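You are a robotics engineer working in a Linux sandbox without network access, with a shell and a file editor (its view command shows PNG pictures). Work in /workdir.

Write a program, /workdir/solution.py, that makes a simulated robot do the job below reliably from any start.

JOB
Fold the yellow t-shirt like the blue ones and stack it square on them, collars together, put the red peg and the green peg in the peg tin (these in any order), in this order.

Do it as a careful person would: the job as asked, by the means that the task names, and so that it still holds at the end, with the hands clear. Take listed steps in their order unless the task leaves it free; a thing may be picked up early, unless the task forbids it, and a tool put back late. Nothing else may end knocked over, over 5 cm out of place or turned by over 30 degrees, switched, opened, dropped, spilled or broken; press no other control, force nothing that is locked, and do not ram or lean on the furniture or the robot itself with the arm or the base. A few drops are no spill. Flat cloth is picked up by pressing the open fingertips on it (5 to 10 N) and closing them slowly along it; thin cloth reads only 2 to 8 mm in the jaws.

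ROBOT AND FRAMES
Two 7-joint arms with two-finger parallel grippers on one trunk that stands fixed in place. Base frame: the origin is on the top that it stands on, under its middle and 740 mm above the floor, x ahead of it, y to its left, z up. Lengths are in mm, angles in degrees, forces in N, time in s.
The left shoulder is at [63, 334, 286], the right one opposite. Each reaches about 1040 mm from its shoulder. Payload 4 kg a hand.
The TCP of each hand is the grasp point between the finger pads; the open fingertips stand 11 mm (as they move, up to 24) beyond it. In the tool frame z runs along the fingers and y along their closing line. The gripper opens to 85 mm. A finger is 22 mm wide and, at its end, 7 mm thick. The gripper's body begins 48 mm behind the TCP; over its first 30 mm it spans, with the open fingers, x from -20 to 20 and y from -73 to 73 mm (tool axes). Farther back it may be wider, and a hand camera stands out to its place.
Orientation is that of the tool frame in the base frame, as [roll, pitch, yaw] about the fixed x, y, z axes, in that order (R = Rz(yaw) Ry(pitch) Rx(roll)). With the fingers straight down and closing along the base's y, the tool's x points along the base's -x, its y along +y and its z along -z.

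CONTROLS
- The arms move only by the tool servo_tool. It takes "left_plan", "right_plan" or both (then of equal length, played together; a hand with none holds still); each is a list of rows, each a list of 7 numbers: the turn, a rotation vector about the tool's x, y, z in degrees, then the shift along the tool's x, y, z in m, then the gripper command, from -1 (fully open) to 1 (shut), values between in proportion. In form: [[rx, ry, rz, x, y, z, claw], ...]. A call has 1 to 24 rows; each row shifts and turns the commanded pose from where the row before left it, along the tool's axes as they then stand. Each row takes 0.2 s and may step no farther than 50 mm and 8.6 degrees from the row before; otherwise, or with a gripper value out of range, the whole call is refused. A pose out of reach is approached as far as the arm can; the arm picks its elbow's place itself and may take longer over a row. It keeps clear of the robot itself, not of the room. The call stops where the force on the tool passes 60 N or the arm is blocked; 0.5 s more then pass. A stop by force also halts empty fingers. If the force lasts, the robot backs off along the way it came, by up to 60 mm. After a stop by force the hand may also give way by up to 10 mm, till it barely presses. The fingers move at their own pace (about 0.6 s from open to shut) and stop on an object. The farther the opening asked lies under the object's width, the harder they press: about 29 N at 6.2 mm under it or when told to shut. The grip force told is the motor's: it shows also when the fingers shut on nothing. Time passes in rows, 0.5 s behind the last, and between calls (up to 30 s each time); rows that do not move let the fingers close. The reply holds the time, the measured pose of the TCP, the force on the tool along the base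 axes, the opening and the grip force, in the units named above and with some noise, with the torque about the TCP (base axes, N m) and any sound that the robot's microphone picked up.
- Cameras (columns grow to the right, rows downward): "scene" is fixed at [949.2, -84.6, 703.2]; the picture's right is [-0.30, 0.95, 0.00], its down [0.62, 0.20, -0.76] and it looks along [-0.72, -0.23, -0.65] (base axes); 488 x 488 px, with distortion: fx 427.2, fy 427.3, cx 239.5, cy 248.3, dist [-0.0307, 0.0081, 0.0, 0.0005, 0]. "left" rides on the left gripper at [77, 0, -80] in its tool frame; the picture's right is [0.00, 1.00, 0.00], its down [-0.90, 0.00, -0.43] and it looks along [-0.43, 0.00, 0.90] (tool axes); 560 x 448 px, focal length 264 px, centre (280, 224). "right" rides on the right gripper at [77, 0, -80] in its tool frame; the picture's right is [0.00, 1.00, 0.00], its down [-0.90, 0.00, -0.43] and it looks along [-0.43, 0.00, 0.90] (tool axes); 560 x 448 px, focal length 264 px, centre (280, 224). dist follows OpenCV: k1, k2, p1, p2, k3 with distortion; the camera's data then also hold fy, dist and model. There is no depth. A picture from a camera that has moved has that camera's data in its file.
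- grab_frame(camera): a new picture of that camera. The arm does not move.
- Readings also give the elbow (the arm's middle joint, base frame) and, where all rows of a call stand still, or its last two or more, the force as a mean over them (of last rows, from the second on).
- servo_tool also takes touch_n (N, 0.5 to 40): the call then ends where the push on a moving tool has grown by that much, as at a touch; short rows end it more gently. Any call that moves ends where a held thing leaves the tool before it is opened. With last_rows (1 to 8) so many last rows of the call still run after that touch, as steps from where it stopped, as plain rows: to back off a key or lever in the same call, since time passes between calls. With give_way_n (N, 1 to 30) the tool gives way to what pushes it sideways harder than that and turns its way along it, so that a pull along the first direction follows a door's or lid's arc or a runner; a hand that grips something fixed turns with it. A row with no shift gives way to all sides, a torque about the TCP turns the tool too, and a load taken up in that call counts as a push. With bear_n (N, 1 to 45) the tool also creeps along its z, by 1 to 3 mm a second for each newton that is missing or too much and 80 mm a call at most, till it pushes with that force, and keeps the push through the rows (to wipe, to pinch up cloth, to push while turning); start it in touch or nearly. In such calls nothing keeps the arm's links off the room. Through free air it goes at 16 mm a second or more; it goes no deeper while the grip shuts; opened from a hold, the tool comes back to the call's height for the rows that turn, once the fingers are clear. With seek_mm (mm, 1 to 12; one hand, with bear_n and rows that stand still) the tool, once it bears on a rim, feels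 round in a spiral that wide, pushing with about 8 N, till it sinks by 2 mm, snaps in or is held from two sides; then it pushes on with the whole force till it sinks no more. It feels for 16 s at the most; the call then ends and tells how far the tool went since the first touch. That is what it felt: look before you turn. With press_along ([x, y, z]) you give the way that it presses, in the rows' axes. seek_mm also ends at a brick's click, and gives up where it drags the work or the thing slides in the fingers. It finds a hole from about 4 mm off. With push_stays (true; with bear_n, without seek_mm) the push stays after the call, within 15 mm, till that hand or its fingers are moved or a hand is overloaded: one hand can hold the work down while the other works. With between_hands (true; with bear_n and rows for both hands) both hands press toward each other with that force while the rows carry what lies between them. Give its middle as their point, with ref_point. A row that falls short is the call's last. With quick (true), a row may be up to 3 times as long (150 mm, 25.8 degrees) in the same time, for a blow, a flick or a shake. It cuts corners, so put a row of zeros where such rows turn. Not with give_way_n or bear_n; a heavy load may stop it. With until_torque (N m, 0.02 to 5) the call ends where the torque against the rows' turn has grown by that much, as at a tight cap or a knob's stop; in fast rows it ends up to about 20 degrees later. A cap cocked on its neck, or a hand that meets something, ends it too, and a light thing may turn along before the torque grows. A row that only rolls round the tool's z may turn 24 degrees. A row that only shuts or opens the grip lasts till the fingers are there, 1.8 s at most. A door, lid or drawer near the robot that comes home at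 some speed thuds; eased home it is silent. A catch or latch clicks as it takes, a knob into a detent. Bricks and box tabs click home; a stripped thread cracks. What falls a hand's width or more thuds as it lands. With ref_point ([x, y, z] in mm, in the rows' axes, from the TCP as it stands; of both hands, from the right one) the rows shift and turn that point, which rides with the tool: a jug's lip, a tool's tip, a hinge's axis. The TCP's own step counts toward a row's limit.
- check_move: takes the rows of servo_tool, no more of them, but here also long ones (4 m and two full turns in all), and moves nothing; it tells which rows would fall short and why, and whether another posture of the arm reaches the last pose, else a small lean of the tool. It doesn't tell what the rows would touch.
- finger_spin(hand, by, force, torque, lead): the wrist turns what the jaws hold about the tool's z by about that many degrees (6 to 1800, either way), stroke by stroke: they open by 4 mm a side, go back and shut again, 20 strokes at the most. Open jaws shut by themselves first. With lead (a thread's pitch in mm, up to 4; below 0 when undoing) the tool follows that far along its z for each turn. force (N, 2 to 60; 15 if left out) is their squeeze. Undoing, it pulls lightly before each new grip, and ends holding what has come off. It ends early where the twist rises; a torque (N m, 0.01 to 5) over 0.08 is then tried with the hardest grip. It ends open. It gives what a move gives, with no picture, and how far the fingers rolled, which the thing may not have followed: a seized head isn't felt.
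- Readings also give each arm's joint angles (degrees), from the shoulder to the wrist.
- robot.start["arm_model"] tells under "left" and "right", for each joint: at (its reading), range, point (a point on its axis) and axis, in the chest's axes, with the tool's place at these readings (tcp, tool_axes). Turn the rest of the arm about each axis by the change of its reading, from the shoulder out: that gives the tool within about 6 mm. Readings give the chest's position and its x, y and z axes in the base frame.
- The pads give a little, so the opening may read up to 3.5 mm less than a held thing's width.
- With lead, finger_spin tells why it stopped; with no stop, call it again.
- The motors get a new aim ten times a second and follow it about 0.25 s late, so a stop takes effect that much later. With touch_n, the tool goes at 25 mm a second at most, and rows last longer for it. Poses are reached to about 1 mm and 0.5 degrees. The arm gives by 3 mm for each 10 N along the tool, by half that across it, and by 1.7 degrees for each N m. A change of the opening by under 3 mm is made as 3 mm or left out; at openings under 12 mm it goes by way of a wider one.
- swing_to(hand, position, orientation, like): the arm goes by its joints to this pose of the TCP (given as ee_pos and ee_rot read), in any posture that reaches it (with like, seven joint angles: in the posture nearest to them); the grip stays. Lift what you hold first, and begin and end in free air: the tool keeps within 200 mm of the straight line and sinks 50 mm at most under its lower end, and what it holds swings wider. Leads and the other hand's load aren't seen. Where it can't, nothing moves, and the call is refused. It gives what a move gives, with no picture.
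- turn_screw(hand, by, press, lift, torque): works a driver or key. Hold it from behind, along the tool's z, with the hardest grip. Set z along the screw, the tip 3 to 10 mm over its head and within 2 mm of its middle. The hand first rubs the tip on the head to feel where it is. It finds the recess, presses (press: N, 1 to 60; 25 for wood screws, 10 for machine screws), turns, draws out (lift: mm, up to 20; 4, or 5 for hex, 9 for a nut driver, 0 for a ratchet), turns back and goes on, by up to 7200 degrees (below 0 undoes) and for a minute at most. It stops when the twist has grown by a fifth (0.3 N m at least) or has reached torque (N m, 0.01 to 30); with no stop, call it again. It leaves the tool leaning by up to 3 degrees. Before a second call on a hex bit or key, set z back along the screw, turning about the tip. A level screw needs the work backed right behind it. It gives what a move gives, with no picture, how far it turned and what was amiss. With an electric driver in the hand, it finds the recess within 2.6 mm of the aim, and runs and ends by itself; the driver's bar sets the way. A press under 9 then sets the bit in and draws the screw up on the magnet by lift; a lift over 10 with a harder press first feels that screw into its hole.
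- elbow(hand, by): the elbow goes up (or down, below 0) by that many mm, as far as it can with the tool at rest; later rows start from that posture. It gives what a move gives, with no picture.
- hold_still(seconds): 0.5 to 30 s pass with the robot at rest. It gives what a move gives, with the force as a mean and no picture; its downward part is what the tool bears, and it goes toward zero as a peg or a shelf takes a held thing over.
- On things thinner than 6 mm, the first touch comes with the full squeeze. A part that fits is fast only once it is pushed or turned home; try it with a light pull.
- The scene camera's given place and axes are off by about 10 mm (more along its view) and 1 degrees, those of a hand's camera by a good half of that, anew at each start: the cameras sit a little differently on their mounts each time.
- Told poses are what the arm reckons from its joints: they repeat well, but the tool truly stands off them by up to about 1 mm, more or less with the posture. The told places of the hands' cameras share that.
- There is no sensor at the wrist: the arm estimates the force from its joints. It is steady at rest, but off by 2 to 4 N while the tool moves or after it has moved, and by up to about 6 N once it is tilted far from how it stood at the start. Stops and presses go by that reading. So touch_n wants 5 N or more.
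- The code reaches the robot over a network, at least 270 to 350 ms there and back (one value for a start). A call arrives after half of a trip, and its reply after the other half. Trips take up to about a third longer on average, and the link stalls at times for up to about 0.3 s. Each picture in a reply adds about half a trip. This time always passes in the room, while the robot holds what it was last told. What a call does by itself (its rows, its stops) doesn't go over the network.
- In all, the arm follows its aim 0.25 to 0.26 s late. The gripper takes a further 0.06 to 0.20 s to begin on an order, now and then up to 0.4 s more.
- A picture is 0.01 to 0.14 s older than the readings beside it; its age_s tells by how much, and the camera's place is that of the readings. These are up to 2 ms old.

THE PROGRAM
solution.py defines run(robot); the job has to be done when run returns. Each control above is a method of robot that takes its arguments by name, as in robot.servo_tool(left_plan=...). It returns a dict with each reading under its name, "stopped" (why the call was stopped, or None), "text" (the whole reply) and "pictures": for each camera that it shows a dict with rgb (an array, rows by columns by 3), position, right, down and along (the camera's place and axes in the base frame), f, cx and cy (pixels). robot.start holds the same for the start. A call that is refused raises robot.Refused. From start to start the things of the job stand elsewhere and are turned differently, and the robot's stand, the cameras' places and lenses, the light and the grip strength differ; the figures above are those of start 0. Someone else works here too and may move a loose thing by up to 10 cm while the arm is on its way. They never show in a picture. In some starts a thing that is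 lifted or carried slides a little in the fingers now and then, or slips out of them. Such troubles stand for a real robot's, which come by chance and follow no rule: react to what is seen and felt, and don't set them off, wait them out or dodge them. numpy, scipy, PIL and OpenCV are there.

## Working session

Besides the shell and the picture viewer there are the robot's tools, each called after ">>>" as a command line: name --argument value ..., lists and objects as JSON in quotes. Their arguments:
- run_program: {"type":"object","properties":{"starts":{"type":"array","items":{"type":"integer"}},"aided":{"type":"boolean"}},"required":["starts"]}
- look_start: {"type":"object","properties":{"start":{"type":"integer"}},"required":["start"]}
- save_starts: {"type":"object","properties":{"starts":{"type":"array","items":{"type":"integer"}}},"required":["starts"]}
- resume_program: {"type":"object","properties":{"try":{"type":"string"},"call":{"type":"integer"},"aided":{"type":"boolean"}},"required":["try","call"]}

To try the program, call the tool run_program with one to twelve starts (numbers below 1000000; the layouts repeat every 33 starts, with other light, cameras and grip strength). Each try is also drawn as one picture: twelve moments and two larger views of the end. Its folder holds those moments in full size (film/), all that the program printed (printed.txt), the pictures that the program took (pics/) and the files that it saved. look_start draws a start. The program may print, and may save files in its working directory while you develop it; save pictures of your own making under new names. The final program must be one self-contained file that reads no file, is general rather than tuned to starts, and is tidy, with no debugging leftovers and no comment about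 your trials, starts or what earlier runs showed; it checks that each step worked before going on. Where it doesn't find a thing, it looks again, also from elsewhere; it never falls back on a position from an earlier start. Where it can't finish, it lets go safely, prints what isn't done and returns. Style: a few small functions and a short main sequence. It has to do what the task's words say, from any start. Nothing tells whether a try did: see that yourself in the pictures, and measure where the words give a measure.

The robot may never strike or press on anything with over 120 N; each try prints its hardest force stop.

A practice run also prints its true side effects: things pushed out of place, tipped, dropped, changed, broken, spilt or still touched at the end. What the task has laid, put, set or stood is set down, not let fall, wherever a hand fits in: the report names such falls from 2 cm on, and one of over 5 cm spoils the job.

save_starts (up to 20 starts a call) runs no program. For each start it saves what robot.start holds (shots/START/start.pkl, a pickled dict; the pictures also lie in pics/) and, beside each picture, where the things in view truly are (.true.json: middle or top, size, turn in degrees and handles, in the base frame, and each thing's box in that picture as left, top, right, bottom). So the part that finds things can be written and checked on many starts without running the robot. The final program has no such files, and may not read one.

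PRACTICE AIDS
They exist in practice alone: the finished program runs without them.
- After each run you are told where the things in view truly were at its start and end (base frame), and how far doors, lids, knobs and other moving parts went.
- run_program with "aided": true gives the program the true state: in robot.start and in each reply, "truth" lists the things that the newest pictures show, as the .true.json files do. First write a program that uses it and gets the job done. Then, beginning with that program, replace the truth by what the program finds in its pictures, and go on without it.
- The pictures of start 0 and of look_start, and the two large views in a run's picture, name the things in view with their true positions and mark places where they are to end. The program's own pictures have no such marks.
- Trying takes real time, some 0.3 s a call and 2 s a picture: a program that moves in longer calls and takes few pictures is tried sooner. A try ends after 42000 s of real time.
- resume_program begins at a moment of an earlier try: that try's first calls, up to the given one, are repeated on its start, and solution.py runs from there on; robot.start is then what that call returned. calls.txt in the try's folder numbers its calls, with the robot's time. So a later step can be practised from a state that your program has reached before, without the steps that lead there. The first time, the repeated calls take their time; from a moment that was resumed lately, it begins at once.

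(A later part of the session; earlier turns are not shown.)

View /tmp/m1.png

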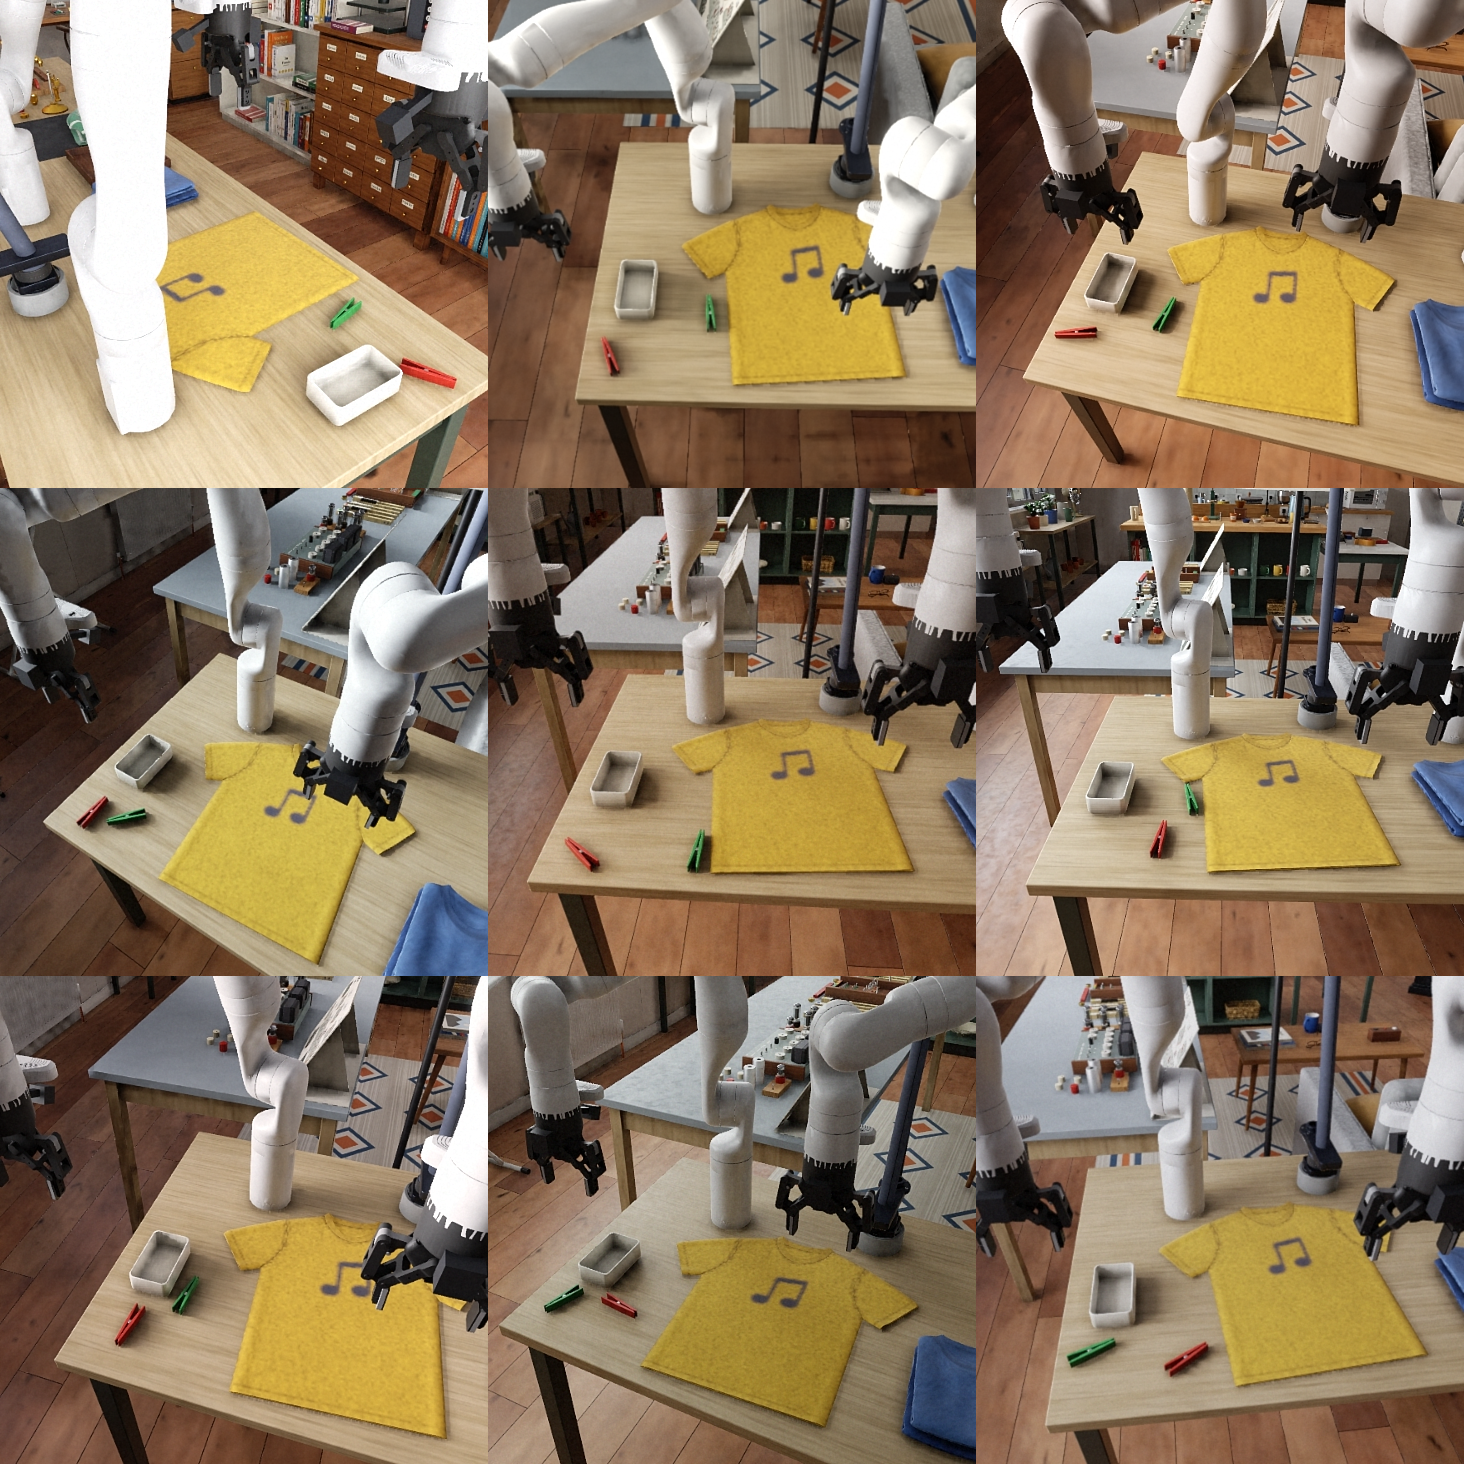

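```bash
mkdir -p /workdir/dev; cd /workdir; cat > dev/lib.py <<'EOF'
import pickle, time
import numpy as np, cv2
from scipy.spatial.transform import Rotation as Rot, Slerp

HANDS = ("left", "right")

def down(yaw=0.0, lean=0.0, side=0.0):
    """fingers down; yaw about base z; lean about tool y; side about tool x"""
    return (Rot.from_euler("z", yaw, degrees=True) * Rot.from_euler("xyz", [180, 0, 180], degrees=True)
            * Rot.from_euler("y", lean, degrees=True) * Rot.from_euler("x", side, degrees=True))

def claw(width):
    return float(np.clip(1 - 2 * width / 85.0, -1, 1))

class Bot:
    def __init__(self, robot):
        self.r = robot
        self.last = robot.start
        self.grip = {h: (1.0 if self.last[h + "_grip_force"] > 5 else claw(self.last[h + "_width"])) for h in HANDS}
        self.n = 0
    def pos(self, h): return np.array(self.last[h + "_ee_pos"], float)
    def rot(self, h): return Rot.from_euler("xyz", self.last[h + "_ee_rot"], degrees=True)
    def force(self, h): return np.array(self.last[h + "_contact_force"], float)
    def width(self, h): return self.last[h + "_width"]
    def rows(self, p, R, poses):
        out = []
        for q, S, g in poses:
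            out.append([*map(float, (R.inv() * S).as_rotvec(degrees=True)), *map(float, R.inv().apply(q - p) / 1000), float(g)])
            p, R = q, S
        return out
    def play(self, paths, **kw):
        n = len(next(iter(paths.values())))
        for i in range(0, n, 24):
            plans = {h + "_plan": self.rows(self.pos(h), self.rot(h), P[i:i + 24]) for h, P in paths.items()}
            self.last = self.r.servo_tool(**plans, **kw)
            for h, P in paths.items(): self.grip[h] = P[i:i + 24][-1][2]
            if self.last["stopped"]:
                print("stopped:", self.last["stopped"])
                break
        return self.last
    def move(self, step=40.0, turn=8.0, n=1, opts={}, **goals):
        """goals: hand=(pos or None, rot or None[, grip])"""
        G = {}
        for h, g in goals.items():
            p = self.pos(h) if g[0] is None else np.array(g[0], float)
            R = self.rot(h) if len(g) < 2 or g[1] is None else g[1]
            c = self.grip[h] if len(g) < 3 else g[2]
            G[h] = (p, R, c)
            n = max(n, int(np.ceil(np.linalg.norm(p - self.pos(h)) / step)), int(np.ceil(np.degrees((self.rot(h).inv() * R).magnitude()) / turn)))
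        paths = {}
        for h, (p, R, c) in G.items():
            s = Slerp([0, 1], Rot.concatenate([self.rot(h), R]))
            paths[h] = [(self.pos(h) + (p - self.pos(h)) * k / n, s(k / n), c) for k in range(1, n + 1)]
        return self.play(paths, **opts)
    def shot(self, cam, name=None):
        self.last = {**self.last, **self.r.grab_frame(camera=cam)}
        pic = self.last["pictures"][cam]
        self.n += 1
        pickle.dump({"pic": pic, "truth": self.last.get("truth"), "text": self.last["text"]}, open(f"shot_{self.n:02d}_{name or ''}_{cam}.pkl", "wb"))
        return pic
    def show(self, tag=""):
        print(tag, "t=%.1f" % self.last["time"], *[f"| {h[0]} {np.round(self.pos(h),1)} {self.last[h+'_ee_rot']} F{self.force(h)} w{self.width(h)} g{self.last[h+'_grip_force']}" for h in HANDS])
EOF
cat > dev/mk.sh <<'EOF'
#!/bin/bash
cat /workdir/dev/lib.py "$1" > /workdir/solution.py
EOF
chmod +x dev/mk.sh
cat > dev/e1.py <<'EOF'

def run(robot):
    b = Bot(robot)
    t0=time.time()
    r = b.move(left=([330, 260, 300], down(0, 25)), right=([330, -130, 380], down(0, 25)))
    print(r["text"]); print(list(r.keys()), list(r["pictures"].keys()), time.time()-t0)
    b.shot("left","a"); b.shot("right","a"); b.shot("scene","a")
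    b.move(left=([330, 260, 130], down(0, 25)), right=([250, -130, 150], down(0, 25)))
    b.show()
    b.shot("left","b"); b.shot("right","b")
    b.move(left=([330, 260, 300], down(0, 0)), right=([330, -130, 300], down(0, 0)))
    for h in HANDS:
        for tgt in [(100,-240),(110,-50),(160,-390),(160,110),(500,-270),(500,50),(200,-240),(250,250),(150,250),(150,-140)]:
            for yaw in (0,90,-90):
                rows=b.rows(b.pos(h),b.rot(h),[(np.array([*tgt,200.]),down(yaw),-1),(np.array([*tgt,15.]),down(yaw),-1)])
                try:
                    c=robot.check_move(**{h+"_plan":rows})
                    print(h,tgt,yaw,c["text"][:400].replace("\n"," / "))
                except robot.Refused as e: print(h,tgt,yaw,"refused",e)
    print({k:v for k,v in c.items() if k!="pictures"})
EOF
dev/mk.sh dev/e1.py
```

```text
(no output)
```

>>> run_program --starts '[0]' --aided true

```text
start 0: the program ran to its end; ended at 32 s after 68 calls; force stops 0; side effects: none; picture: runs/003_start0/film.png
truly, at the start (base frame, mm): yellow t-shirt middle [289.0, -125.0, 2.0], its own corners (two of the hem, then the upper outer ends) [[532.0, -275.0, 2.0], [508.0, 57.0, 2.0], [157.0, 118.0, 3.0], [192.0, -385.0, 3.0]], the middle of its top edge [86.0, -140.0, 2.0], 100% lying open; red peg middle [462.0, -472.0, 8.0], turned 28.0 degrees; peg tin top [330.0, -475.0, 4.0], turned 90.0 degrees; green peg middle [480.0, -378.0, 8.0], turned -173.0 degrees; peg tin middle [330.0, -475.0, 20.0], turned 90.0 degrees
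truly, at the end (base frame, mm): yellow t-shirt middle [289.0, -125.0, 2.0], its own corners (two of the hem, then the upper outer ends) [[532.0, -275.0, 2.0], [508.0, 57.0, 2.0], [157.0, 118.0, 3.0], [192.0, -385.0, 3.0]], the middle of its top edge [86.0, -140.0, 2.0], 100% lying open; red peg middle [462.0, -472.0, 8.0], turned 28.0 degrees; peg tin top [330.0, -475.0, 4.0], turned 90.0 degrees; green peg middle [480.0, -378.0, 8.0], turned -173.0 degrees; folded blue t-shirt middle [370.0, 232.0, 31.0], turned 92.0 degrees; folded blue t-shirt middle [372.0, 228.0, 10.0], turned 89.0 degrees; dark tray middle [345.0, 500.0, 13.0], turned 90.0 degrees; peg tin middle [330.0, -475.0, 20.0], turned 90.0 degrees
3.0 mm and 0.0 degrees; no clear posture reaches the last pose from here; it does with the tool turned by [-15.0, 0.0, 0.0] degrees about the base axes)
right (150, -140) 90 right hand would fall short: row 2 (row 2: joint 4 at its end (1 is at the shoulder); short by 102.0 mm and 0.0 degrees; no clear posture reaches the last pose from here; it does with the tool turned by [-11.0, -11.0, 0.0] degrees about the base axes)
right (150, -140) -90 right hand would fall short: row 1, 2 (row 1: joint 6, 7 at its end (1 is at the shoulder); short by 106.0 mm and 47.0 degrees; no clear posture reaches the last pose from here; it does with the tool turned by [0.0, 15.0, 0.0] degrees about the base axes)
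{'stopped': None, 'text': 'right hand would fall short: row 1, 2 (row 1: joint 6, 7 at its end (1 is at the shoulder); short by 106.0 mm and 47.0 degrees; no clear posture reaches the last pose from here; it does with the tool turned by [0.0, 15.0, 0.0] degrees about the base axes)', 'right hand would fall short': 'row 1, 2 (row 1: joint 6, 7 at its end (1 is at the shoulder); short by 106.0 mm and 47.0 degrees; no clear posture reaches the last pose from here; it does with the tool turned by [0.0, 15.0, 0.0] degrees about the base axes)', 'truth': [{'name': 'yellow t-shirt', 'centre': [289.0, -125.0, 2.0], 'corners': [[508.0, 57.0, 2.0], [157.0, 118.0, 3.0], [192.0, -385.0, 3.0], [532.0, -275.0, 2.0]], 'top_z': 8.0, 'own_corners': [[532.0, -275.0, 2.0], [508.0, 57.0, 2.0], [157.0, 118.0, 3.0], [192.0, -385.0, 3.0]], 'lies_open': 1.0, 'neck': [86.0, -140.0, 2.0]}, {'name': 'red peg', 'centre': [462.0, -472.0, 8.0], 'size': [82.0, 18.0, 16.0], 'yaw': 28.0, 'tilt': 0, 'foot_top_z': [0.0, 16.0]}, {'name': 'peg tin', 'top': [330.0, -475.0, 4.0], 'size': [66.0, 116.0], 'yaw': 90.0}, {'name': 'green peg', 'centre': [480.0, -378.0, 8.0], 'size': [82.0, 18.0, 16.0], 'yaw': -173.0, 'tilt': 0, 'foot_top_z': [0.0, 16.0]}, {'name': 'folded blue t-shirt', 'centre': [370.0, 232.0, 31.0], 'size': [189.0, 229.0, 21.0], 'yaw': 92.0, 'tilt': 0, 'foot_top_z': [21.0, 42.0]}, {'name': 'folded blue t-shirt', 'centre': [372.0, 228.0, 10.0], 'size': [189.0, 229.0, 21.0], 'yaw': 89.0, 'tilt': 0, 'foot_top_z': [-2.0, 22.0]}, {'name': 'dark tray', 'centre': [345.0, 500.0, 13.0], 'size': [225.0, 225.0, 25.0], 'yaw': 90.0, 'tilt': 0, 'foot_top_z': [0.0, 25.0]}, {'name': 'peg tin', 'centre': [330.0, -475.0, 20.0], 'size': [75.0, 125.0, 40.0], 'yaw': 90.0, 'tilt': 0, 'foot_top_z': [0.0, 40.0]}]}
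```

```bash
cd /workdir/runs/003_start0; ls . pics film; cut -c1-330 printed.txt | head -120; head -12 calls.txt
```

```text
.:
calls.txt
film
film.png
pics
printed.txt
shot_01_a_left.pkl
shot_02_a_right.pkl
shot_03_a_scene.pkl
shot_04_b_left.pkl
shot_05_b_right.pkl
solution.py

film:
00_0s.png
01_5s.png
02_5s.png
03_6s.png
04_12s.png
05_12s.png
06_17s.png
07_17s.png
08_23s.png
09_28s.png
10_28s.png
11_32s.png

pics:
000_left.json
000_left.png
000_right.json
000_right.png
000_scene.json
000_scene.png
002_left.json
002_left.png
003_right.json
003_right.png
005_scene.json
005_scene.png
007_left.json
007_left.png
008_right.json
008_right.png
time: 4.4
left_ee_pos: [330.3, 258.5, 300.6]
left_ee_rot: [-180.0, -25.0, 179.9]
left_contact_force: [0.4, -1.4, -1.4]
left_ft_torque: [0.12, 0.04, -0.24]
left_width: 85.3
left_grip_force: 0.1
left_joint angles: [-4.8, 16.8, -19.3, 94.4, -0.8, 93.9, 165.2]
left_elbow: [179.0, 345.9, 689.0]
right_ee_pos: [331.7, -140.5, 375.4]
right_ee_rot: [179.9, -24.0, -180.0]
right_contact_force: [0.8, 0.2, -1.9]
right_ft_torque: [-0.02, 0.13, 0.12]
right_width: 85.3
right_grip_force: 0.0
right_joint angles: [70.6, 30.9, 78.4, 79.3, -28.5, 117.2, -175.5]
right_elbow: [143.0, -125.0, 644.1]
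right hand out of reach, approached as far as the arm can: row 13 (row 13: joint 6, 7 at its end (1 is at the shoulder); short by 11.0 mm and 1.0 degrees)
left joints allow a turn about the tool's z of: [10.0, -360.0]
right joints allow a turn about the tool's z of: [0.0, -360.0]
chest position: [-0.0, -0.0, 285.8]
chest axes: [[1.0, 0.0, 0.0], [0.0, 1.0, 0.0], [0.0, 0.0, 1.0]]
['stopped', 'text', 'time', 'left_ee_pos', 'left_ee_rot', 'left_contact_force', 'left_ft_torque', 'left_width', 'left_grip_force', 'left_joint angles', 'left_elbow', 'right_ee_pos', 'right_ee_rot', 'right_contact_force', 'right_ft_torque', 'right_width', 'right_grip_force', 'right_joint angles', 'right_elbow', 'right hand out of
 t=8.6 | l [330.1 260.6 130.3] [-179.9, -24.9, -180.0] F[-1.  -1.3  0.2] w85.3 g0.1 | r [ 248.7 -129.1  150.6] [179.7, -25.1, -179.6] F[ 1.2 -1.1 -1. ] w85.3 g0.1
left (100, -240) 0 left hand would fall short: row 1, 2 (row 1: the arm would meet the other arm; short by 274.0 mm and 0.0 degrees; no clear posture reaches the last pose from here)
left (100, -240) 90 left hand would fall short: row 1, 2 (row 1: the arm would meet the other arm; short by 277.0 mm and 45.0 degrees; no clear posture reaches the last pose from here; it does with the tool turned by [-21.0, 21.0, 0.0] degrees about the base axes)
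left (100, -240) -90 left hand would fall short: row 1, 2 (row 1: the arm would meet the other arm; short by 274.0 mm and 44.0 degrees; no clear posture reaches the last pose from here; it does with the tool turned by [-11.0, -11.0, 0.0] degrees about the base axes)
left (110, -50) 0 left hand would fall short: row 1 (row 1: the arm would meet the other arm; short by 77.0 mm and 0.0 degrees; another posture of the arm reaches the last pose)
left (110, -50) 90 left hand would fall short: row 1 (row 1: the arm would meet the other arm; short by 77.0 mm and 17.0 degrees; another posture of the arm reaches the last pose)
left (110, -50) -90 left hand would fall short: row 1 (row 1: the arm would meet the other arm; short by 76.0 mm and 17.0 degrees; another posture of the arm reaches the last pose)
left (160, -390) 0 left hand would fall short: row 1, 2 (row 1: the arm would meet the other arm; short by 385.0 mm and 0.0 degrees; no clear posture reaches the last pose from here)
left (160, -390) 90 left hand would fall short: row 1, 2 (row 1: the arm would meet the other arm; short by 386.0 mm and 51.0 degrees; no clear posture reaches the last pose from here)
left (160, -390) -90 left hand would fall short: row 1, 2 (row 1: the arm would meet the other arm; short by 385.0 mm and 51.0 degrees; no clear posture reaches the last pose from here)
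left (160, 110) 0 every row is in reach
left (160, 110) 90 every row is in reach
left (160, 110) -90 left hand would fall short: row 2 (row 2: joint 1 at its end (1 is at the shoulder); short by 135.0 mm and 0.0 degrees; another posture of the arm reaches the last pose)
left (500, -270) 0 left hand would fall short: row 1, 2 (row 1: the arm would meet the other arm; short by 79.0 mm and 0.0 degrees; no clear posture reaches the last pose from here; it does with the tool turned by [-15.0, 0.0, 0.0] degrees about the base axes)
left (500, -270) 90 left hand would fall short: row 1, 2 (row 1: the arm would meet the other arm; short by 94.0 mm and 16.0 degrees; no clear posture reaches the last pose from here; it does with the tool turned by [-11.0, -11.0, 0.0] degrees about the base axes)
left (500, -270) -90 left hand would fall short: row 1, 2 (row 1: joint 7 at its end (1 is at the shoulder); short by 112.0 mm and 18.0 degrees; no clear posture reaches the last pose from here; it does with the tool turned by [-15.0, 0.0, 0.0] degrees about the base axes)
left (500, 50) 0 every row is in reach
left (500, 50) 90 every row is in reach
left (500, 50) -90 left hand would fall short: row 1, 2 (row 1: joint 6, 7 at its end (1 is at the shoulder); short by 23.0 mm and 7.0 degrees; another posture of the arm reaches the last pose)
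left (200, -240) 0 left hand would fall short: row 1, 2 (row 1: the arm would meet the other arm; short by 221.0 mm and 0.0 degrees; no clear posture reaches the last pose from here; it does with the tool turned by [11.0, 11.0, 0.0] degrees about the base axes)
left (200, -240) 90 left hand would fall short: row 1, 2 (row 1: the arm would meet the other arm; short by 223.0 mm and 38.0 degrees; no clear posture reaches the last pose from here; it does with the tool turned by [15.0, 0.0, 0.0] degrees about the base axes)
left (200, -240) -90 left hand would fall short: row 1, 2 (row 1: the arm would meet the other arm; short by 221.0 mm and 38.0 degrees; no clear posture reaches the last pose from here; it does with the tool turned by [11.0, 11.0, 0.0] degrees about the base axes)
left (250, 250) 0 left hand would fall short: row 2 (row 2: joint 4 at its end (1 is at the shoulder); short by 78.0 mm and 0.0 degrees; no clear posture reaches the last pose from here; it does with the tool turned by [-11.0, 11.0, 0.0] degrees about the base axes)
left (250, 250) 90 left hand would fall short: row 2 (row 2: joint 4 at its end (1 is at the shoulder); short by 78.0 mm and 0.0 degrees; no clear posture reaches the last pose from here; it does with the tool turned by [-11.0, 11.0, 0.0] degrees about the base axes)
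left (250, 250) -90 left hand would fall short: row 2 (row 2: joint 4 at its end (1 is at the shoulder); short by 104.0 mm and 0.0 degrees; no clear posture reaches the last pose from here; it does with the tool turned by [0.0, 15.0, 0.0] degrees about the base axes)
left (150, 250) 0 left hand would fall short: row 2 (row 2: joint 4 at its end (1 is at the shoulder); short by 174.0 mm and 0.0 degrees; no clear posture reaches the last pose from here; it does with the tool turned by [0.0, 30.0, 0.0] degrees about the base axes)
left (150, 250) 90 left hand would fall short: row 2 (row 2: joint 4 at its end (1 is at the shoulder); short by 167.0 mm and 0.0 degrees; no clear posture reaches the last pose from here; it does with the tool turned by [0.0, 30.0, 0.0] degrees about the base axes)
left (150, 250) -90 left hand would fall short: row 1, 2 (row 1: the arm would meet the robot's body; short by 56.0 mm and 24.0 degrees; no clear posture reaches the last pose from here; it does with the tool turned by [0.0, 30.0, 0.0] degrees about the base axes)
left (150, -140) 0 left hand would fall short: row 1, 2 (row 1: the arm would meet the other arm; short by 154.0 mm and 0.0 degrees; another posture of the arm reaches the last pose)
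left (150, -140) 90 left hand would fall short: row 1, 2 (row 1: the arm would meet the other arm; short by 153.0 mm and 31.0 degrees; another posture of the arm reaches the last pose)
left (150, -140) -90 left hand would fall short: row 1, 2 (row 1: the arm would meet the other arm; short by 153.0 mm and 31.0 degrees; another posture of the arm reaches the last pose)
right (100, -240) 0 right hand would fall short: row 1, 2 (row 1: the arm would meet the robot's body; short by 69.0 mm and 0.0 degrees; no clear posture reaches the last pose from here)
right (100, -240) 90 right hand would fall short: row 1, 2 (row 1: the arm would meet the robot's body; short by 75.0 mm and 24.0 degrees; no clear posture reaches the last pose from here; it does with the tool turned by [-30.0, 0.0, 0.0] degrees about the base axes)
right (100, -240) -90 right hand would fall short: row 1, 2 (row 1: the arm would meet the robot's body; short by 113.0 mm and 37.0 degrees; no clear posture reaches the last pose from here; it does with the tool turned by [-30.0, 0.0, 0.0] degrees about the base axes)
right (110, -50) 0 right hand would fall short: row 1, 2 (row 1: the arm would meet the robot's body; short by 138.0 mm and 0.0 degrees; another posture of the arm reaches the last pose)
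right (110, -50) 90 right hand would fall short: row 2 (row 2: the arm would meet the robot's body; short by 12.0 mm and 0.0 degrees; another posture of the arm reaches the last pose)
right (110, -50) -90 right hand would fall short: row 1, 2 (row 1: joint 6, 7 at its end (1 is at the shoulder); short by 163.0 mm and 57.0 degrees; another posture of the arm reaches the last pose)
right (160, -390) 0 right hand would fall short: row 1, 2 (row 1: the arm would meet the robot's body; short by 129.0 mm and 0.0 degrees; no clear posture reaches the last pose from here; it does with the tool turned by [0.0, 30.0, 0.0] degrees about the base axes)
right (160, -390) 90 right hand would fall short: row 1, 2 (row 1: the arm would meet the robot's body; short by 87.0 mm and 24.0 degrees; no clear posture reaches the last pose from here; it does with the tool turned by [0.0, 30.0, 0.0] degrees about the base axes)
right (160, -390) -90 right hand would fall short: row 1, 2 (row 1: the arm would meet the robot's body; short by 105.0 mm and 29.0 degrees; no clear posture reaches the last pose from here; it does with the tool turned by [0.0, 30.0, 0.0] degrees about the base axes)
right (160, 110) 0 right hand would fall short: row 1, 2 (row 1: the arm would meet the robot's body; short by 176.0 mm and 0.0 degrees; another posture of the arm reaches the last pose)
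right (160, 110) 90 every row is in reach
right (160, 110) -90 right hand would fall short: row 1, 2 (row 1: joint 6, 7 at its end (1 is at the shoulder); short by 231.0 mm and 66.0 degrees; another posture of the arm reaches the last pose)
right (500, -270) 0 every row is in reach
right (500, -270) 90 every row is in reach
right (500, -270) -90 right hand would fall short: row 1, 2 (row 1: joint 6, 7 at its end (1 is at the shoulder); short by 107.0 mm and 40.0 degrees; another posture of the arm reaches the last pose)
right (500, 50) 0 right hand would fall short: row 1, 2 (row 1: joint 6, 7 at its end (1 is at the shoulder); short by 23.0 mm and 0.0 degrees; another posture of the arm reaches the last pose)
right (500, 50) 90 every row is in reach
right (500, 50) -90 right hand would fall short: row 1, 2 (row 1: joint 6, 7 at its end (1 is at the shoulder); short by 193.0 mm and 65.0 degrees; another posture of the arm reaches the last pose)
right (200, -240) 0 right hand would fall short: row 2 (row 2: joint 4 at its end (1 is at the shoulder); short by 151.0 mm and 0.0 degrees; no clear posture reaches the last pose from here; it does with the tool turned by [-11.0, 11.0, 0.0] degrees about the base axes)
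right (200, -240) 90 right hand would fall short: row 2 (row 2: joint 4 at its end (1 is at the shoulder); short by 149.0 mm and 0.0 degrees; no clear posture reaches the last pose from here; it does with the tool turned by [-11.0, 11.0, 0.0] degrees about the base axes)
right (200, -240) -90 right hand would fall short: row 1, 2 (row 1: the arm would meet the robot's body; short by 53.0 mm and 24.0 degrees; no clear posture reaches the last pose from here; it does with the tool turned by [0.0, 15.0, 0.0] degrees about the base axes)
right (250, 250) 0 right hand would fall short: row 1, 2 (row 1: joint 6, 7 at its end (1 is at the shoulder); short by 213.0 mm and 0.0 degrees; another posture of the arm reaches the last pose)
right (250, 250) 90 right hand would fall short: row 1, 2 (row 1: the arm would meet the other arm; short by 80.0 mm and 18.0 degrees; another posture of the arm reaches the last pose)
right (250, 250) -90 right hand would fall short: row 1, 2 (row 1: joint 6, 7 at its end (1 is at the shoulder); short by 317.0 mm and 71.0 degrees; another posture of the arm reaches the last pose)
right (150, 250) 0 right hand would fall short: row 1, 2 (row 1: the arm would meet the robot's body; short by 275.0 mm and 0.0 degrees; no clear posture reaches the last pose from here; it does with the tool turned by [0.0, 15.0, 0.0] degrees about the base axes)
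right (150, 250) 90 every row is in reach
right (150, 250) -90 right hand would fall short: row 1, 2 (row 1: joint 6, 7 at its end (1 is at the shoulder); short by 342.0 mm and 71.0 degrees; no clear posture reaches the last pose from here; it does with the tool turned by [0.0, 15.0, 0.0] degrees about the base axes)
right (150, -140) 0 right hand would fall short: row 2 (row 2: joint 4 at its end (1 is at the shoulder); short by 103.0 mm and 0.0 degrees; no clear posture reaches the last pose from here; it does with the tool turned by [-15.0, 0.0, 0.0] degrees about the base axes)
right (150, -140) 90 right hand would fall short: row 2 (row 2: joint 4 at its end (1 is at the shoulder); short by 102.0 mm and 0.0 degrees; no clear posture reaches the last pose from here; it does with the tool turned by [-11.0, -11.0, 0.0] degrees about the base axes)
right (150, -140) -90 right hand would fall short: row 1, 2 (row 1: joint 6, 7 at its end (1 is at the shoulder); short by 106.0 mm and 47.0 degrees; no clear posture reaches the last pose from here; it does with the tool turned by [0.0, 15.0, 0.0] degrees about the base axes)
{'stopped': None, 'text': 'right hand would fall short: row 1, 2 (row 1: joint 6, 7 at its end (1 is at the shoulder); short by 106.0 mm and 47.0 degrees; no clear posture reaches the last pose from here; it does with the tool turned by [0.0, 15.0, 0.0] degrees about the base axes)', 'right hand would fall short': 'row 1, 2 (row
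1 4.4 s servo_tool
2 4.7 s grab_frame
3 5.2 s grab_frame
4 5.7 s grab_frame
5 8.6 s servo_tool
6 8.9 s grab_frame
7 9.4 s grab_frame
8 12.2 s servo_tool
9 12.5 s check_move
10 12.8 s check_move
11 13.2 s check_move
12 13.6 s check_move
```

View /workdir/runs/003_start0/film.png

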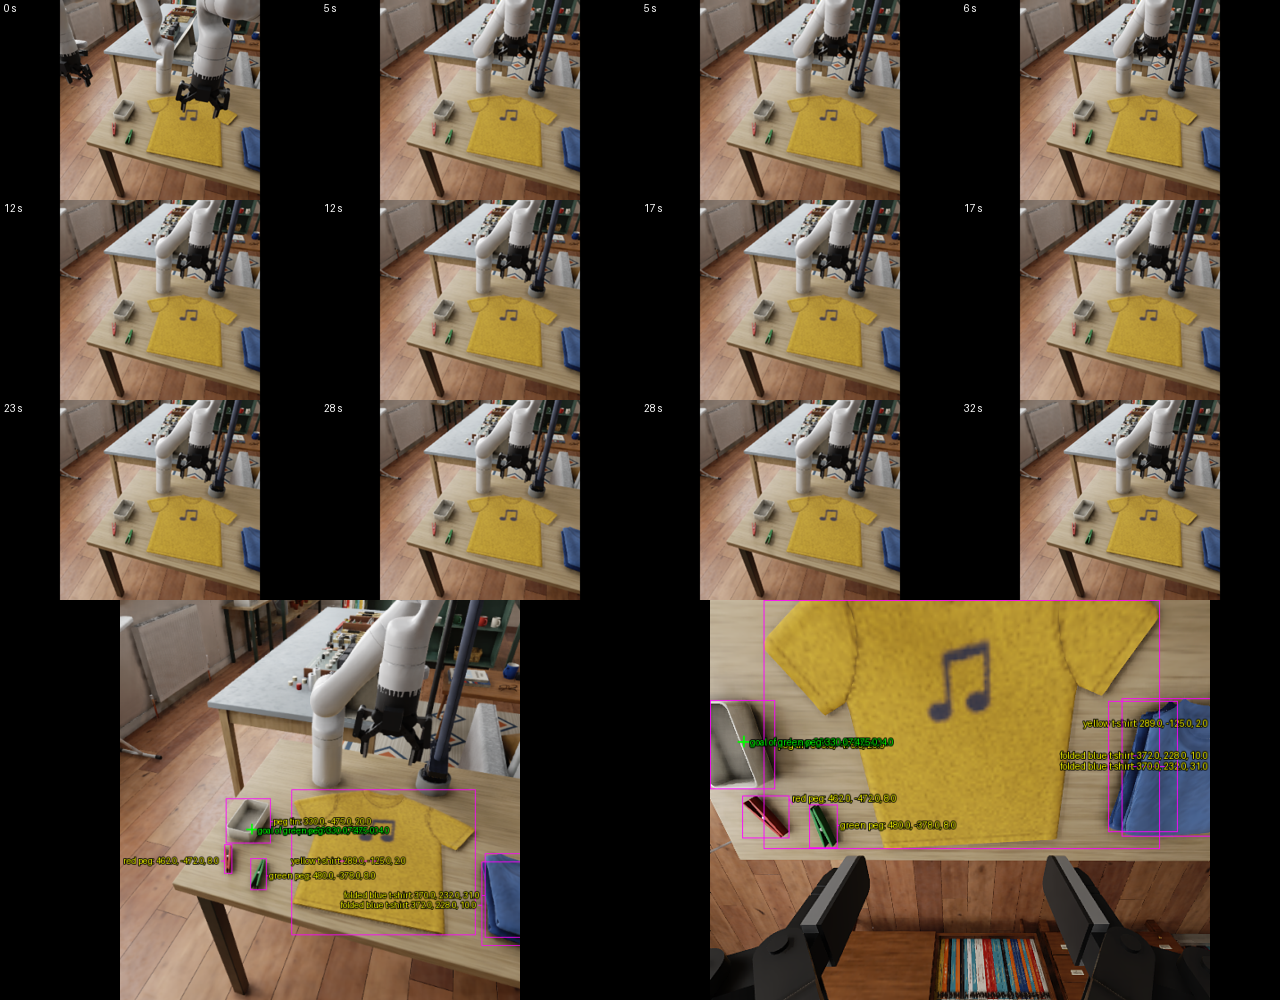

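```bash
cd /workdir/runs/003_start0; python3 -c "
import cv2,numpy as np
f=['002_left','003_right','007_left','008_right']
ims=[cv2.resize(cv2.imread(f'pics/{i}.png'),None,fx=1.4,fy=1.4,interpolation=cv2.INTER_CUBIC) for i in f]
cv2.imwrite('/tmp/a.png',np.vstack([np.hstack(ims[:2]),np.hstack(ims[2:])]))"; cat pics/002_left.json
```

```text
{"position": [294.4, 258.5, 404.8], "right": [0.0027, 1.0, -0.0003], "down": [1.0, -0.0028, 0.0093], "along": [0.0093, -0.0003, -1.0], "f": 264.5, "cx": 280.0, "cy": 224.0, "age_s": 0.025}
```

View /tmp/a.png

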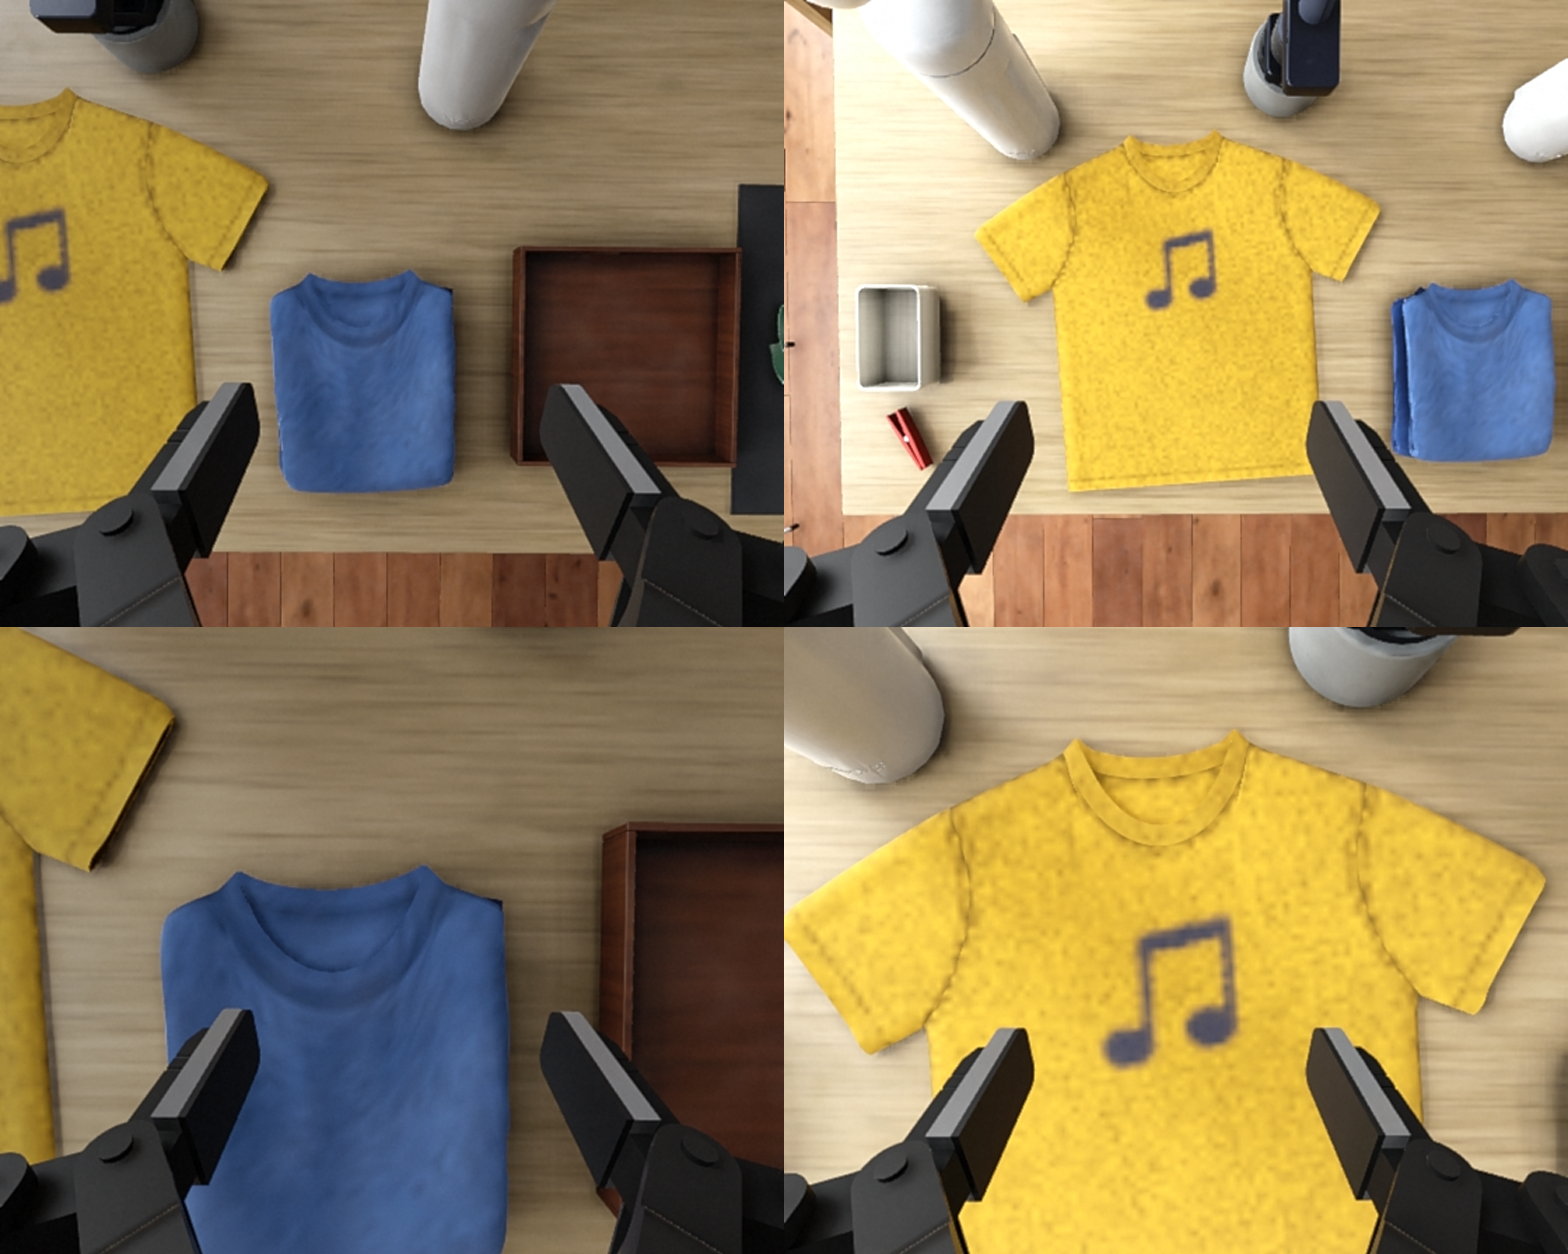

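```bash
cd /workdir; cat >> dev/lib.py <<'EOF'

CAM_AT = np.array([77.0, 0, -80]); CAM_R = Rot.from_matrix(np.array([[0, 1, 0], [-0.9026, 0, -0.4305], [-0.4305, 0, 0.9026]]).T)

def cam_pose(eye, target, up=(0, 0, 1)):
    a = np.array(target, float) - eye; a /= np.linalg.norm(a)
    r = np.cross(a, up); r /= np.linalg.norm(r)
    R = Rot.from_matrix(np.array([r, np.cross(a, r), a]).T) * CAM_R.inv()
    return np.array(eye) - R.apply(CAM_AT), R

class Arm:
    def __init__(self, start, h):
        m = start["arm_model"][h]
        self.at = np.array(m["at"]); self.lim = np.array(m["range"])
        c = np.array(start["chest position"])
        self.pt = np.array(m["point"]) + c; self.ax = np.array(m["axis"]); self.ax /= np.linalg.norm(self.ax, axis=1)[:, None]
        self.tcp = np.array(m["tcp"]) + c; self.R = Rot.from_matrix(np.array(m["tool_axes"]).T).as_matrix()
        self.sign = 1 if h == "left" else -1
    def fk(self, q):
        R = np.eye(3); t = np.zeros(3); P = []; A = []
        for p, a, d in zip(self.pt, self.ax, np.radians(q - self.at)):
            P.append(R @ p + t); A.append(R @ a)
            S = cv2.Rodrigues(a * d)[0]
            t = t + R @ (p - S @ p); R = R @ S
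        return R @ self.tcp + t, R @ self.R, np.array(P), np.array(A)
    def ik(self, p, R, q=None):
        M = R.as_matrix()
        if q is None:
            b = np.degrees(np.arctan2(p[1] - self.pt[0][1], p[0] - self.pt[0][0]))
            yaw = np.degrees(np.arctan2(-M[0, 1], M[1, 1]))
            q = np.array([-b * self.sign, 30, 0, 90, 0, 60, self.sign * (180 - (yaw - b) % 360)])
        q = np.array(q, float)
        for _ in range(60):
            t, S, P, A = self.fk(q)
            e = np.r_[(p - t) / 300, cv2.Rodrigues(M @ S.T)[0].ravel()]
            if np.linalg.norm(e) < 1e-3: break
            J = np.vstack([np.cross(A, t - P).T / 300, A.T])
            d = J.T @ np.linalg.solve(J @ J.T + 1e-3 * np.eye(6), e)
            q = np.clip(q + np.degrees(d) * min(1, 0.3 / np.abs(d).max()), self.lim[:, 0], self.lim[:, 1])
        return q, np.linalg.norm(e) * 300

def swing(b, h, p, R, q=None):
    p = np.array(p, float)
    q, err = b.arms[h].ik(p, R, q)
    try:
        b.last = b.r.swing_to(hand=h, position=p.tolist(), orientation=R.as_euler("xyz", degrees=True).tolist(), like=q.tolist())
    except b.r.Refused as e:
        print("swing refused", h, p, e); return False
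    print("swing", h, np.round(q), round(err), "->", b.last[h + "_joint angles"], b.last["stopped"])
    return True
EOF
cat > dev/e2.py <<'EOF'

def pinch(b, h, xy, R, w0, force=7, nclose=10):
    b.move(**{h: ([*xy, 60], R, claw(w0))}, n=4)
    b.move(**{h: ([*xy, 34], R)}, n=2); b.show("above")
    z = [0]*6
    b.last = b.r.servo_tool(**{h + "_plan": [z + [claw(w0)]] * 8}, bear_n=force); b.show("press")
    b.last = b.r.servo_tool(**{h + "_plan": [z + [c] for c in np.linspace(claw(w0), 1, nclose)] + [z + [1]] * 3}, bear_n=force); b.show("shut")
    print(b.last["text"][-500:])
    b.grip[h] = 1

def run(robot):
    b = Bot(robot); b.arms = {h: Arm(robot.start, h) for h in HANDS}
    swing(b, "left", *cam_pose(np.array([680., 0, 130]), [500, -200, 50]))
    swing(b, "right", [495, -203, 150], down(184))
    b.shot("left"); b.shot("right")
    for w0 in (40,):
        pinch(b, "right", (495, -203), down(184), w0)
        b.shot("left"); b.shot("right")
        b.move(right=([495, -185, 70], None), step=15); b.show("up")
        b.shot("left"); b.shot("right")
        b.move(right=([495, -130, 140], None), step=15); b.show("up")
        b.shot("left"); b.shot("scene")
EOF
dev/mk.sh dev/e2.py
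cat > dev/sheet.py <<'EOF'
import sys,glob,cv2,numpy as np,os
# sheet.py RUN [cols] [scale] [from:to]
d=sorted(glob.glob(f'/workdir/runs/{int(sys.argv[1]):03d}_*'))[0]
cols=int(sys.argv[2]) if len(sys.argv)>2 else 3
s=float(sys.argv[3]) if len(sys.argv)>3 else 1
fs=[f for f in sorted(glob.glob(d+'/pics/*.png')) if not os.path.basename(f).startswith('000')]
if len(sys.argv)>4:
    a=sys.argv[4]
    if ':' in a: fs=fs[slice(*[int(x) if x else None for x in a.split(':')])]
    else: fs=[fs[int(i)] for i in a.split(',')]
W,H=int(560*s),int(448*s)
ims=[]
for f in fs:
    im=cv2.imread(f); k=min(W/im.shape[1],H/im.shape[0]); im=cv2.resize(im,None,fx=k,fy=k,interpolation=cv2.INTER_CUBIC if k>1 else cv2.INTER_AREA)
    o=np.zeros((H,W,3),np.uint8); o[:im.shape[0],:im.shape[1]]=im[:H,:W]
    cv2.putText(o,os.path.basename(f)[:-4],(4,16),0,0.5,(0,0,255),2); ims.append(o)
while len(ims)%cols: ims.append(np.zeros((H,W,3),np.uint8))
cv2.imwrite('/tmp/a.png',np.vstack([np.hstack(ims[i:i+cols]) for i in range(0,len(ims),cols)]))
print(len(fs))
EOF
```

```text
(no output)
```

>>> run_program --starts '[0]' --aided true

```text
start 0: the program ran to its end; ended at 29 s after 16 calls; force stops 0; side effects: child tee is still touched; picture: runs/004_start0/film.png
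truly, at the start (base frame, mm): yellow t-shirt middle [289.0, -125.0, 2.0], its own corners (two of the hem, then the upper outer ends) [[532.0, -275.0, 2.0], [508.0, 57.0, 2.0], [157.0, 118.0, 3.0], [192.0, -385.0, 3.0]], the middle of its top edge [86.0, -140.0, 2.0], 100% lying open; red peg middle [462.0, -472.0, 8.0], turned 28.0 degrees; peg tin top [330.0, -475.0, 4.0], turned 90.0 degrees; green peg middle [480.0, -378.0, 8.0], turned -173.0 degrees; peg tin middle [330.0, -475.0, 20.0], turned 90.0 degrees
truly, at the end (base frame, mm): yellow t-shirt middle [297.0, -126.0, 5.0], its own corners (two of the hem, then the upper outer ends) [[535.0, -209.0, 2.0], [521.0, 39.0, 2.0], [171.0, 115.0, 3.0], [213.0, -379.0, 3.0]], the middle of its top edge [93.0, -141.0, 2.0], 97% lying open; red peg middle [462.0, -472.0, 8.0], turned 28.0 degrees; peg tin top [330.0, -475.0, 4.0], turned 90.0 degrees; green peg middle [480.0, -378.0, 8.0], turned -173.0 degrees; peg tin middle [330.0, -475.0, 20.0], turned 90.0 degrees; folded blue t-shirt middle [372.0, 228.0, 10.0], turned 89.0 degrees; folded blue t-shirt middle [370.0, 232.0, 31.0], turned 92.0 degrees
swing refused left [619.12758319 -67.63601868  66.36889245] it found no way there; nothing moved
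swing right [ 16.  29.  -0.  99.   0.  52. -12.] 0 -> [15.4, 29.2, -1.2, 98.8, 0.9, 51.8, -12.8] None
above t=12.0 | l [536.7 -84.9 314.4] [-179.9, 0.0, 180.0] F[0.2 0.1 0. ] w85.3 g0.1 | r [ 495.4 -202.9   34.5] [-179.7, 0.1, 3.6] F[ 0.1 -1.4  0.6] w39.7 g0.0
press t=14.4 | l [536.7 -84.9 314.5] [-179.9, 0.0, 180.0] F[ 0.1  0.  -0.1] w85.3 g0.0 | r [ 496.  -202.9   24.6] [-179.9, 0.1, 3.6] F[-1.2 -0.7  7.5] w39.9 g0.8
shut t=22.9 | l [536.7 -84.9 314.5] [-179.9, 0.0, 180.0] F[0.1 0.1 0. ] w85.3 g0.0 | r [ 497.2 -202.7   26.2] [-179.9, -0.5, 3.6] F[0.5 0.5 7.6] w4.8 g6.4
0]
right_ee_pos: [497.2, -202.7, 26.2]
right_ee_rot: [-179.9, -0.5, 3.6]
right_contact_force: [0.5, 0.5, 7.6]
right_mean force: [0.41, 0.39, 7.06]
right_ft_torque: [-0.05, 0.09, 0.0]
right_width: 4.8
right_grip_force: 6.4
right_joint angles: [15.5, 41.9, -0.8, 105.0, 0.9, 32.6, -13.3]
right_elbow: [331.9, -260.0, 599.0]
right joints allow a turn about the tool's z of: [130.0, -240.0]
chest position: [-0.0, -0.0, 285.8]
chest axes: [[1.0, 0.0, 0.0002], [0.0, 1.0, -0.0001], [-0.0002, 0.0001, 1.0]]
up t=25.8 | l [536.7 -84.9 314.3] [-179.9, 0.0, 180.0] F[ 0.1 -0.1 -0.1] w85.3 g0.0 | r [ 493.7 -184.5   65. ] [180.0, -0.2, 3.6] F[ 0.5 -0.2 -1.6] w4.4 g5.4
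up t=27.9 | l [536.7 -84.9 314.4] [-179.9, 0.0, 180.0] F[0.  0.  0.1] w85.3 g0.0 | r [ 493.8 -183.7   67. ] [180.0, -0.2, 3.6] F[-0.7  0.5 -1.5] w4.4 g5.3
```

```bash
cd /workdir; d=$(ls -d runs/* | tail -1); echo $d; cat $d/printed.txt; python3 dev/sheet.py 4 3 0.9
```

```text
runs/004_start0
swing refused left [619.12758319 -67.63601868  66.36889245] it found no way there; nothing moved
swing right [ 16.  29.  -0.  99.   0.  52. -12.] 0 -> [15.4, 29.2, -1.2, 98.8, 0.9, 51.8, -12.8] None
above t=12.0 | l [536.7 -84.9 314.4] [-179.9, 0.0, 180.0] F[0.2 0.1 0. ] w85.3 g0.1 | r [ 495.4 -202.9   34.5] [-179.7, 0.1, 3.6] F[ 0.1 -1.4  0.6] w39.7 g0.0
press t=14.4 | l [536.7 -84.9 314.5] [-179.9, 0.0, 180.0] F[ 0.1  0.  -0.1] w85.3 g0.0 | r [ 496.  -202.9   24.6] [-179.9, 0.1, 3.6] F[-1.2 -0.7  7.5] w39.9 g0.8
shut t=22.9 | l [536.7 -84.9 314.5] [-179.9, 0.0, 180.0] F[0.1 0.1 0. ] w85.3 g0.0 | r [ 497.2 -202.7   26.2] [-179.9, -0.5, 3.6] F[0.5 0.5 7.6] w4.8 g6.4
0]
right_ee_pos: [497.2, -202.7, 26.2]
right_ee_rot: [-179.9, -0.5, 3.6]
right_contact_force: [0.5, 0.5, 7.6]
right_mean force: [0.41, 0.39, 7.06]
right_ft_torque: [-0.05, 0.09, 0.0]
right_width: 4.8
right_grip_force: 6.4
right_joint angles: [15.5, 41.9, -0.8, 105.0, 0.9, 32.6, -13.3]
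right_elbow: [331.9, -260.0, 599.0]
right joints allow a turn about the tool's z of: [130.0, -240.0]
chest position: [-0.0, -0.0, 285.8]
chest axes: [[1.0, 0.0, 0.0002], [0.0, 1.0, -0.0001], [-0.0002, 0.0001, 1.0]]
up t=25.8 | l [536.7 -84.9 314.3] [-179.9, 0.0, 180.0] F[ 0.1 -0.1 -0.1] w85.3 g0.0 | r [ 493.7 -184.5   65. ] [180.0, -0.2, 3.6] F[ 0.5 -0.2 -1.6] w4.4 g5.4
up t=27.9 | l [536.7 -84.9 314.4] [-179.9, 0.0, 180.0] F[0.  0.  0.1] w85.3 g0.0 | r [ 493.8 -183.7   67. ] [180.0, -0.2, 3.6] F[-0.7  0.5 -1.5] w4.4 g5.3
8
```

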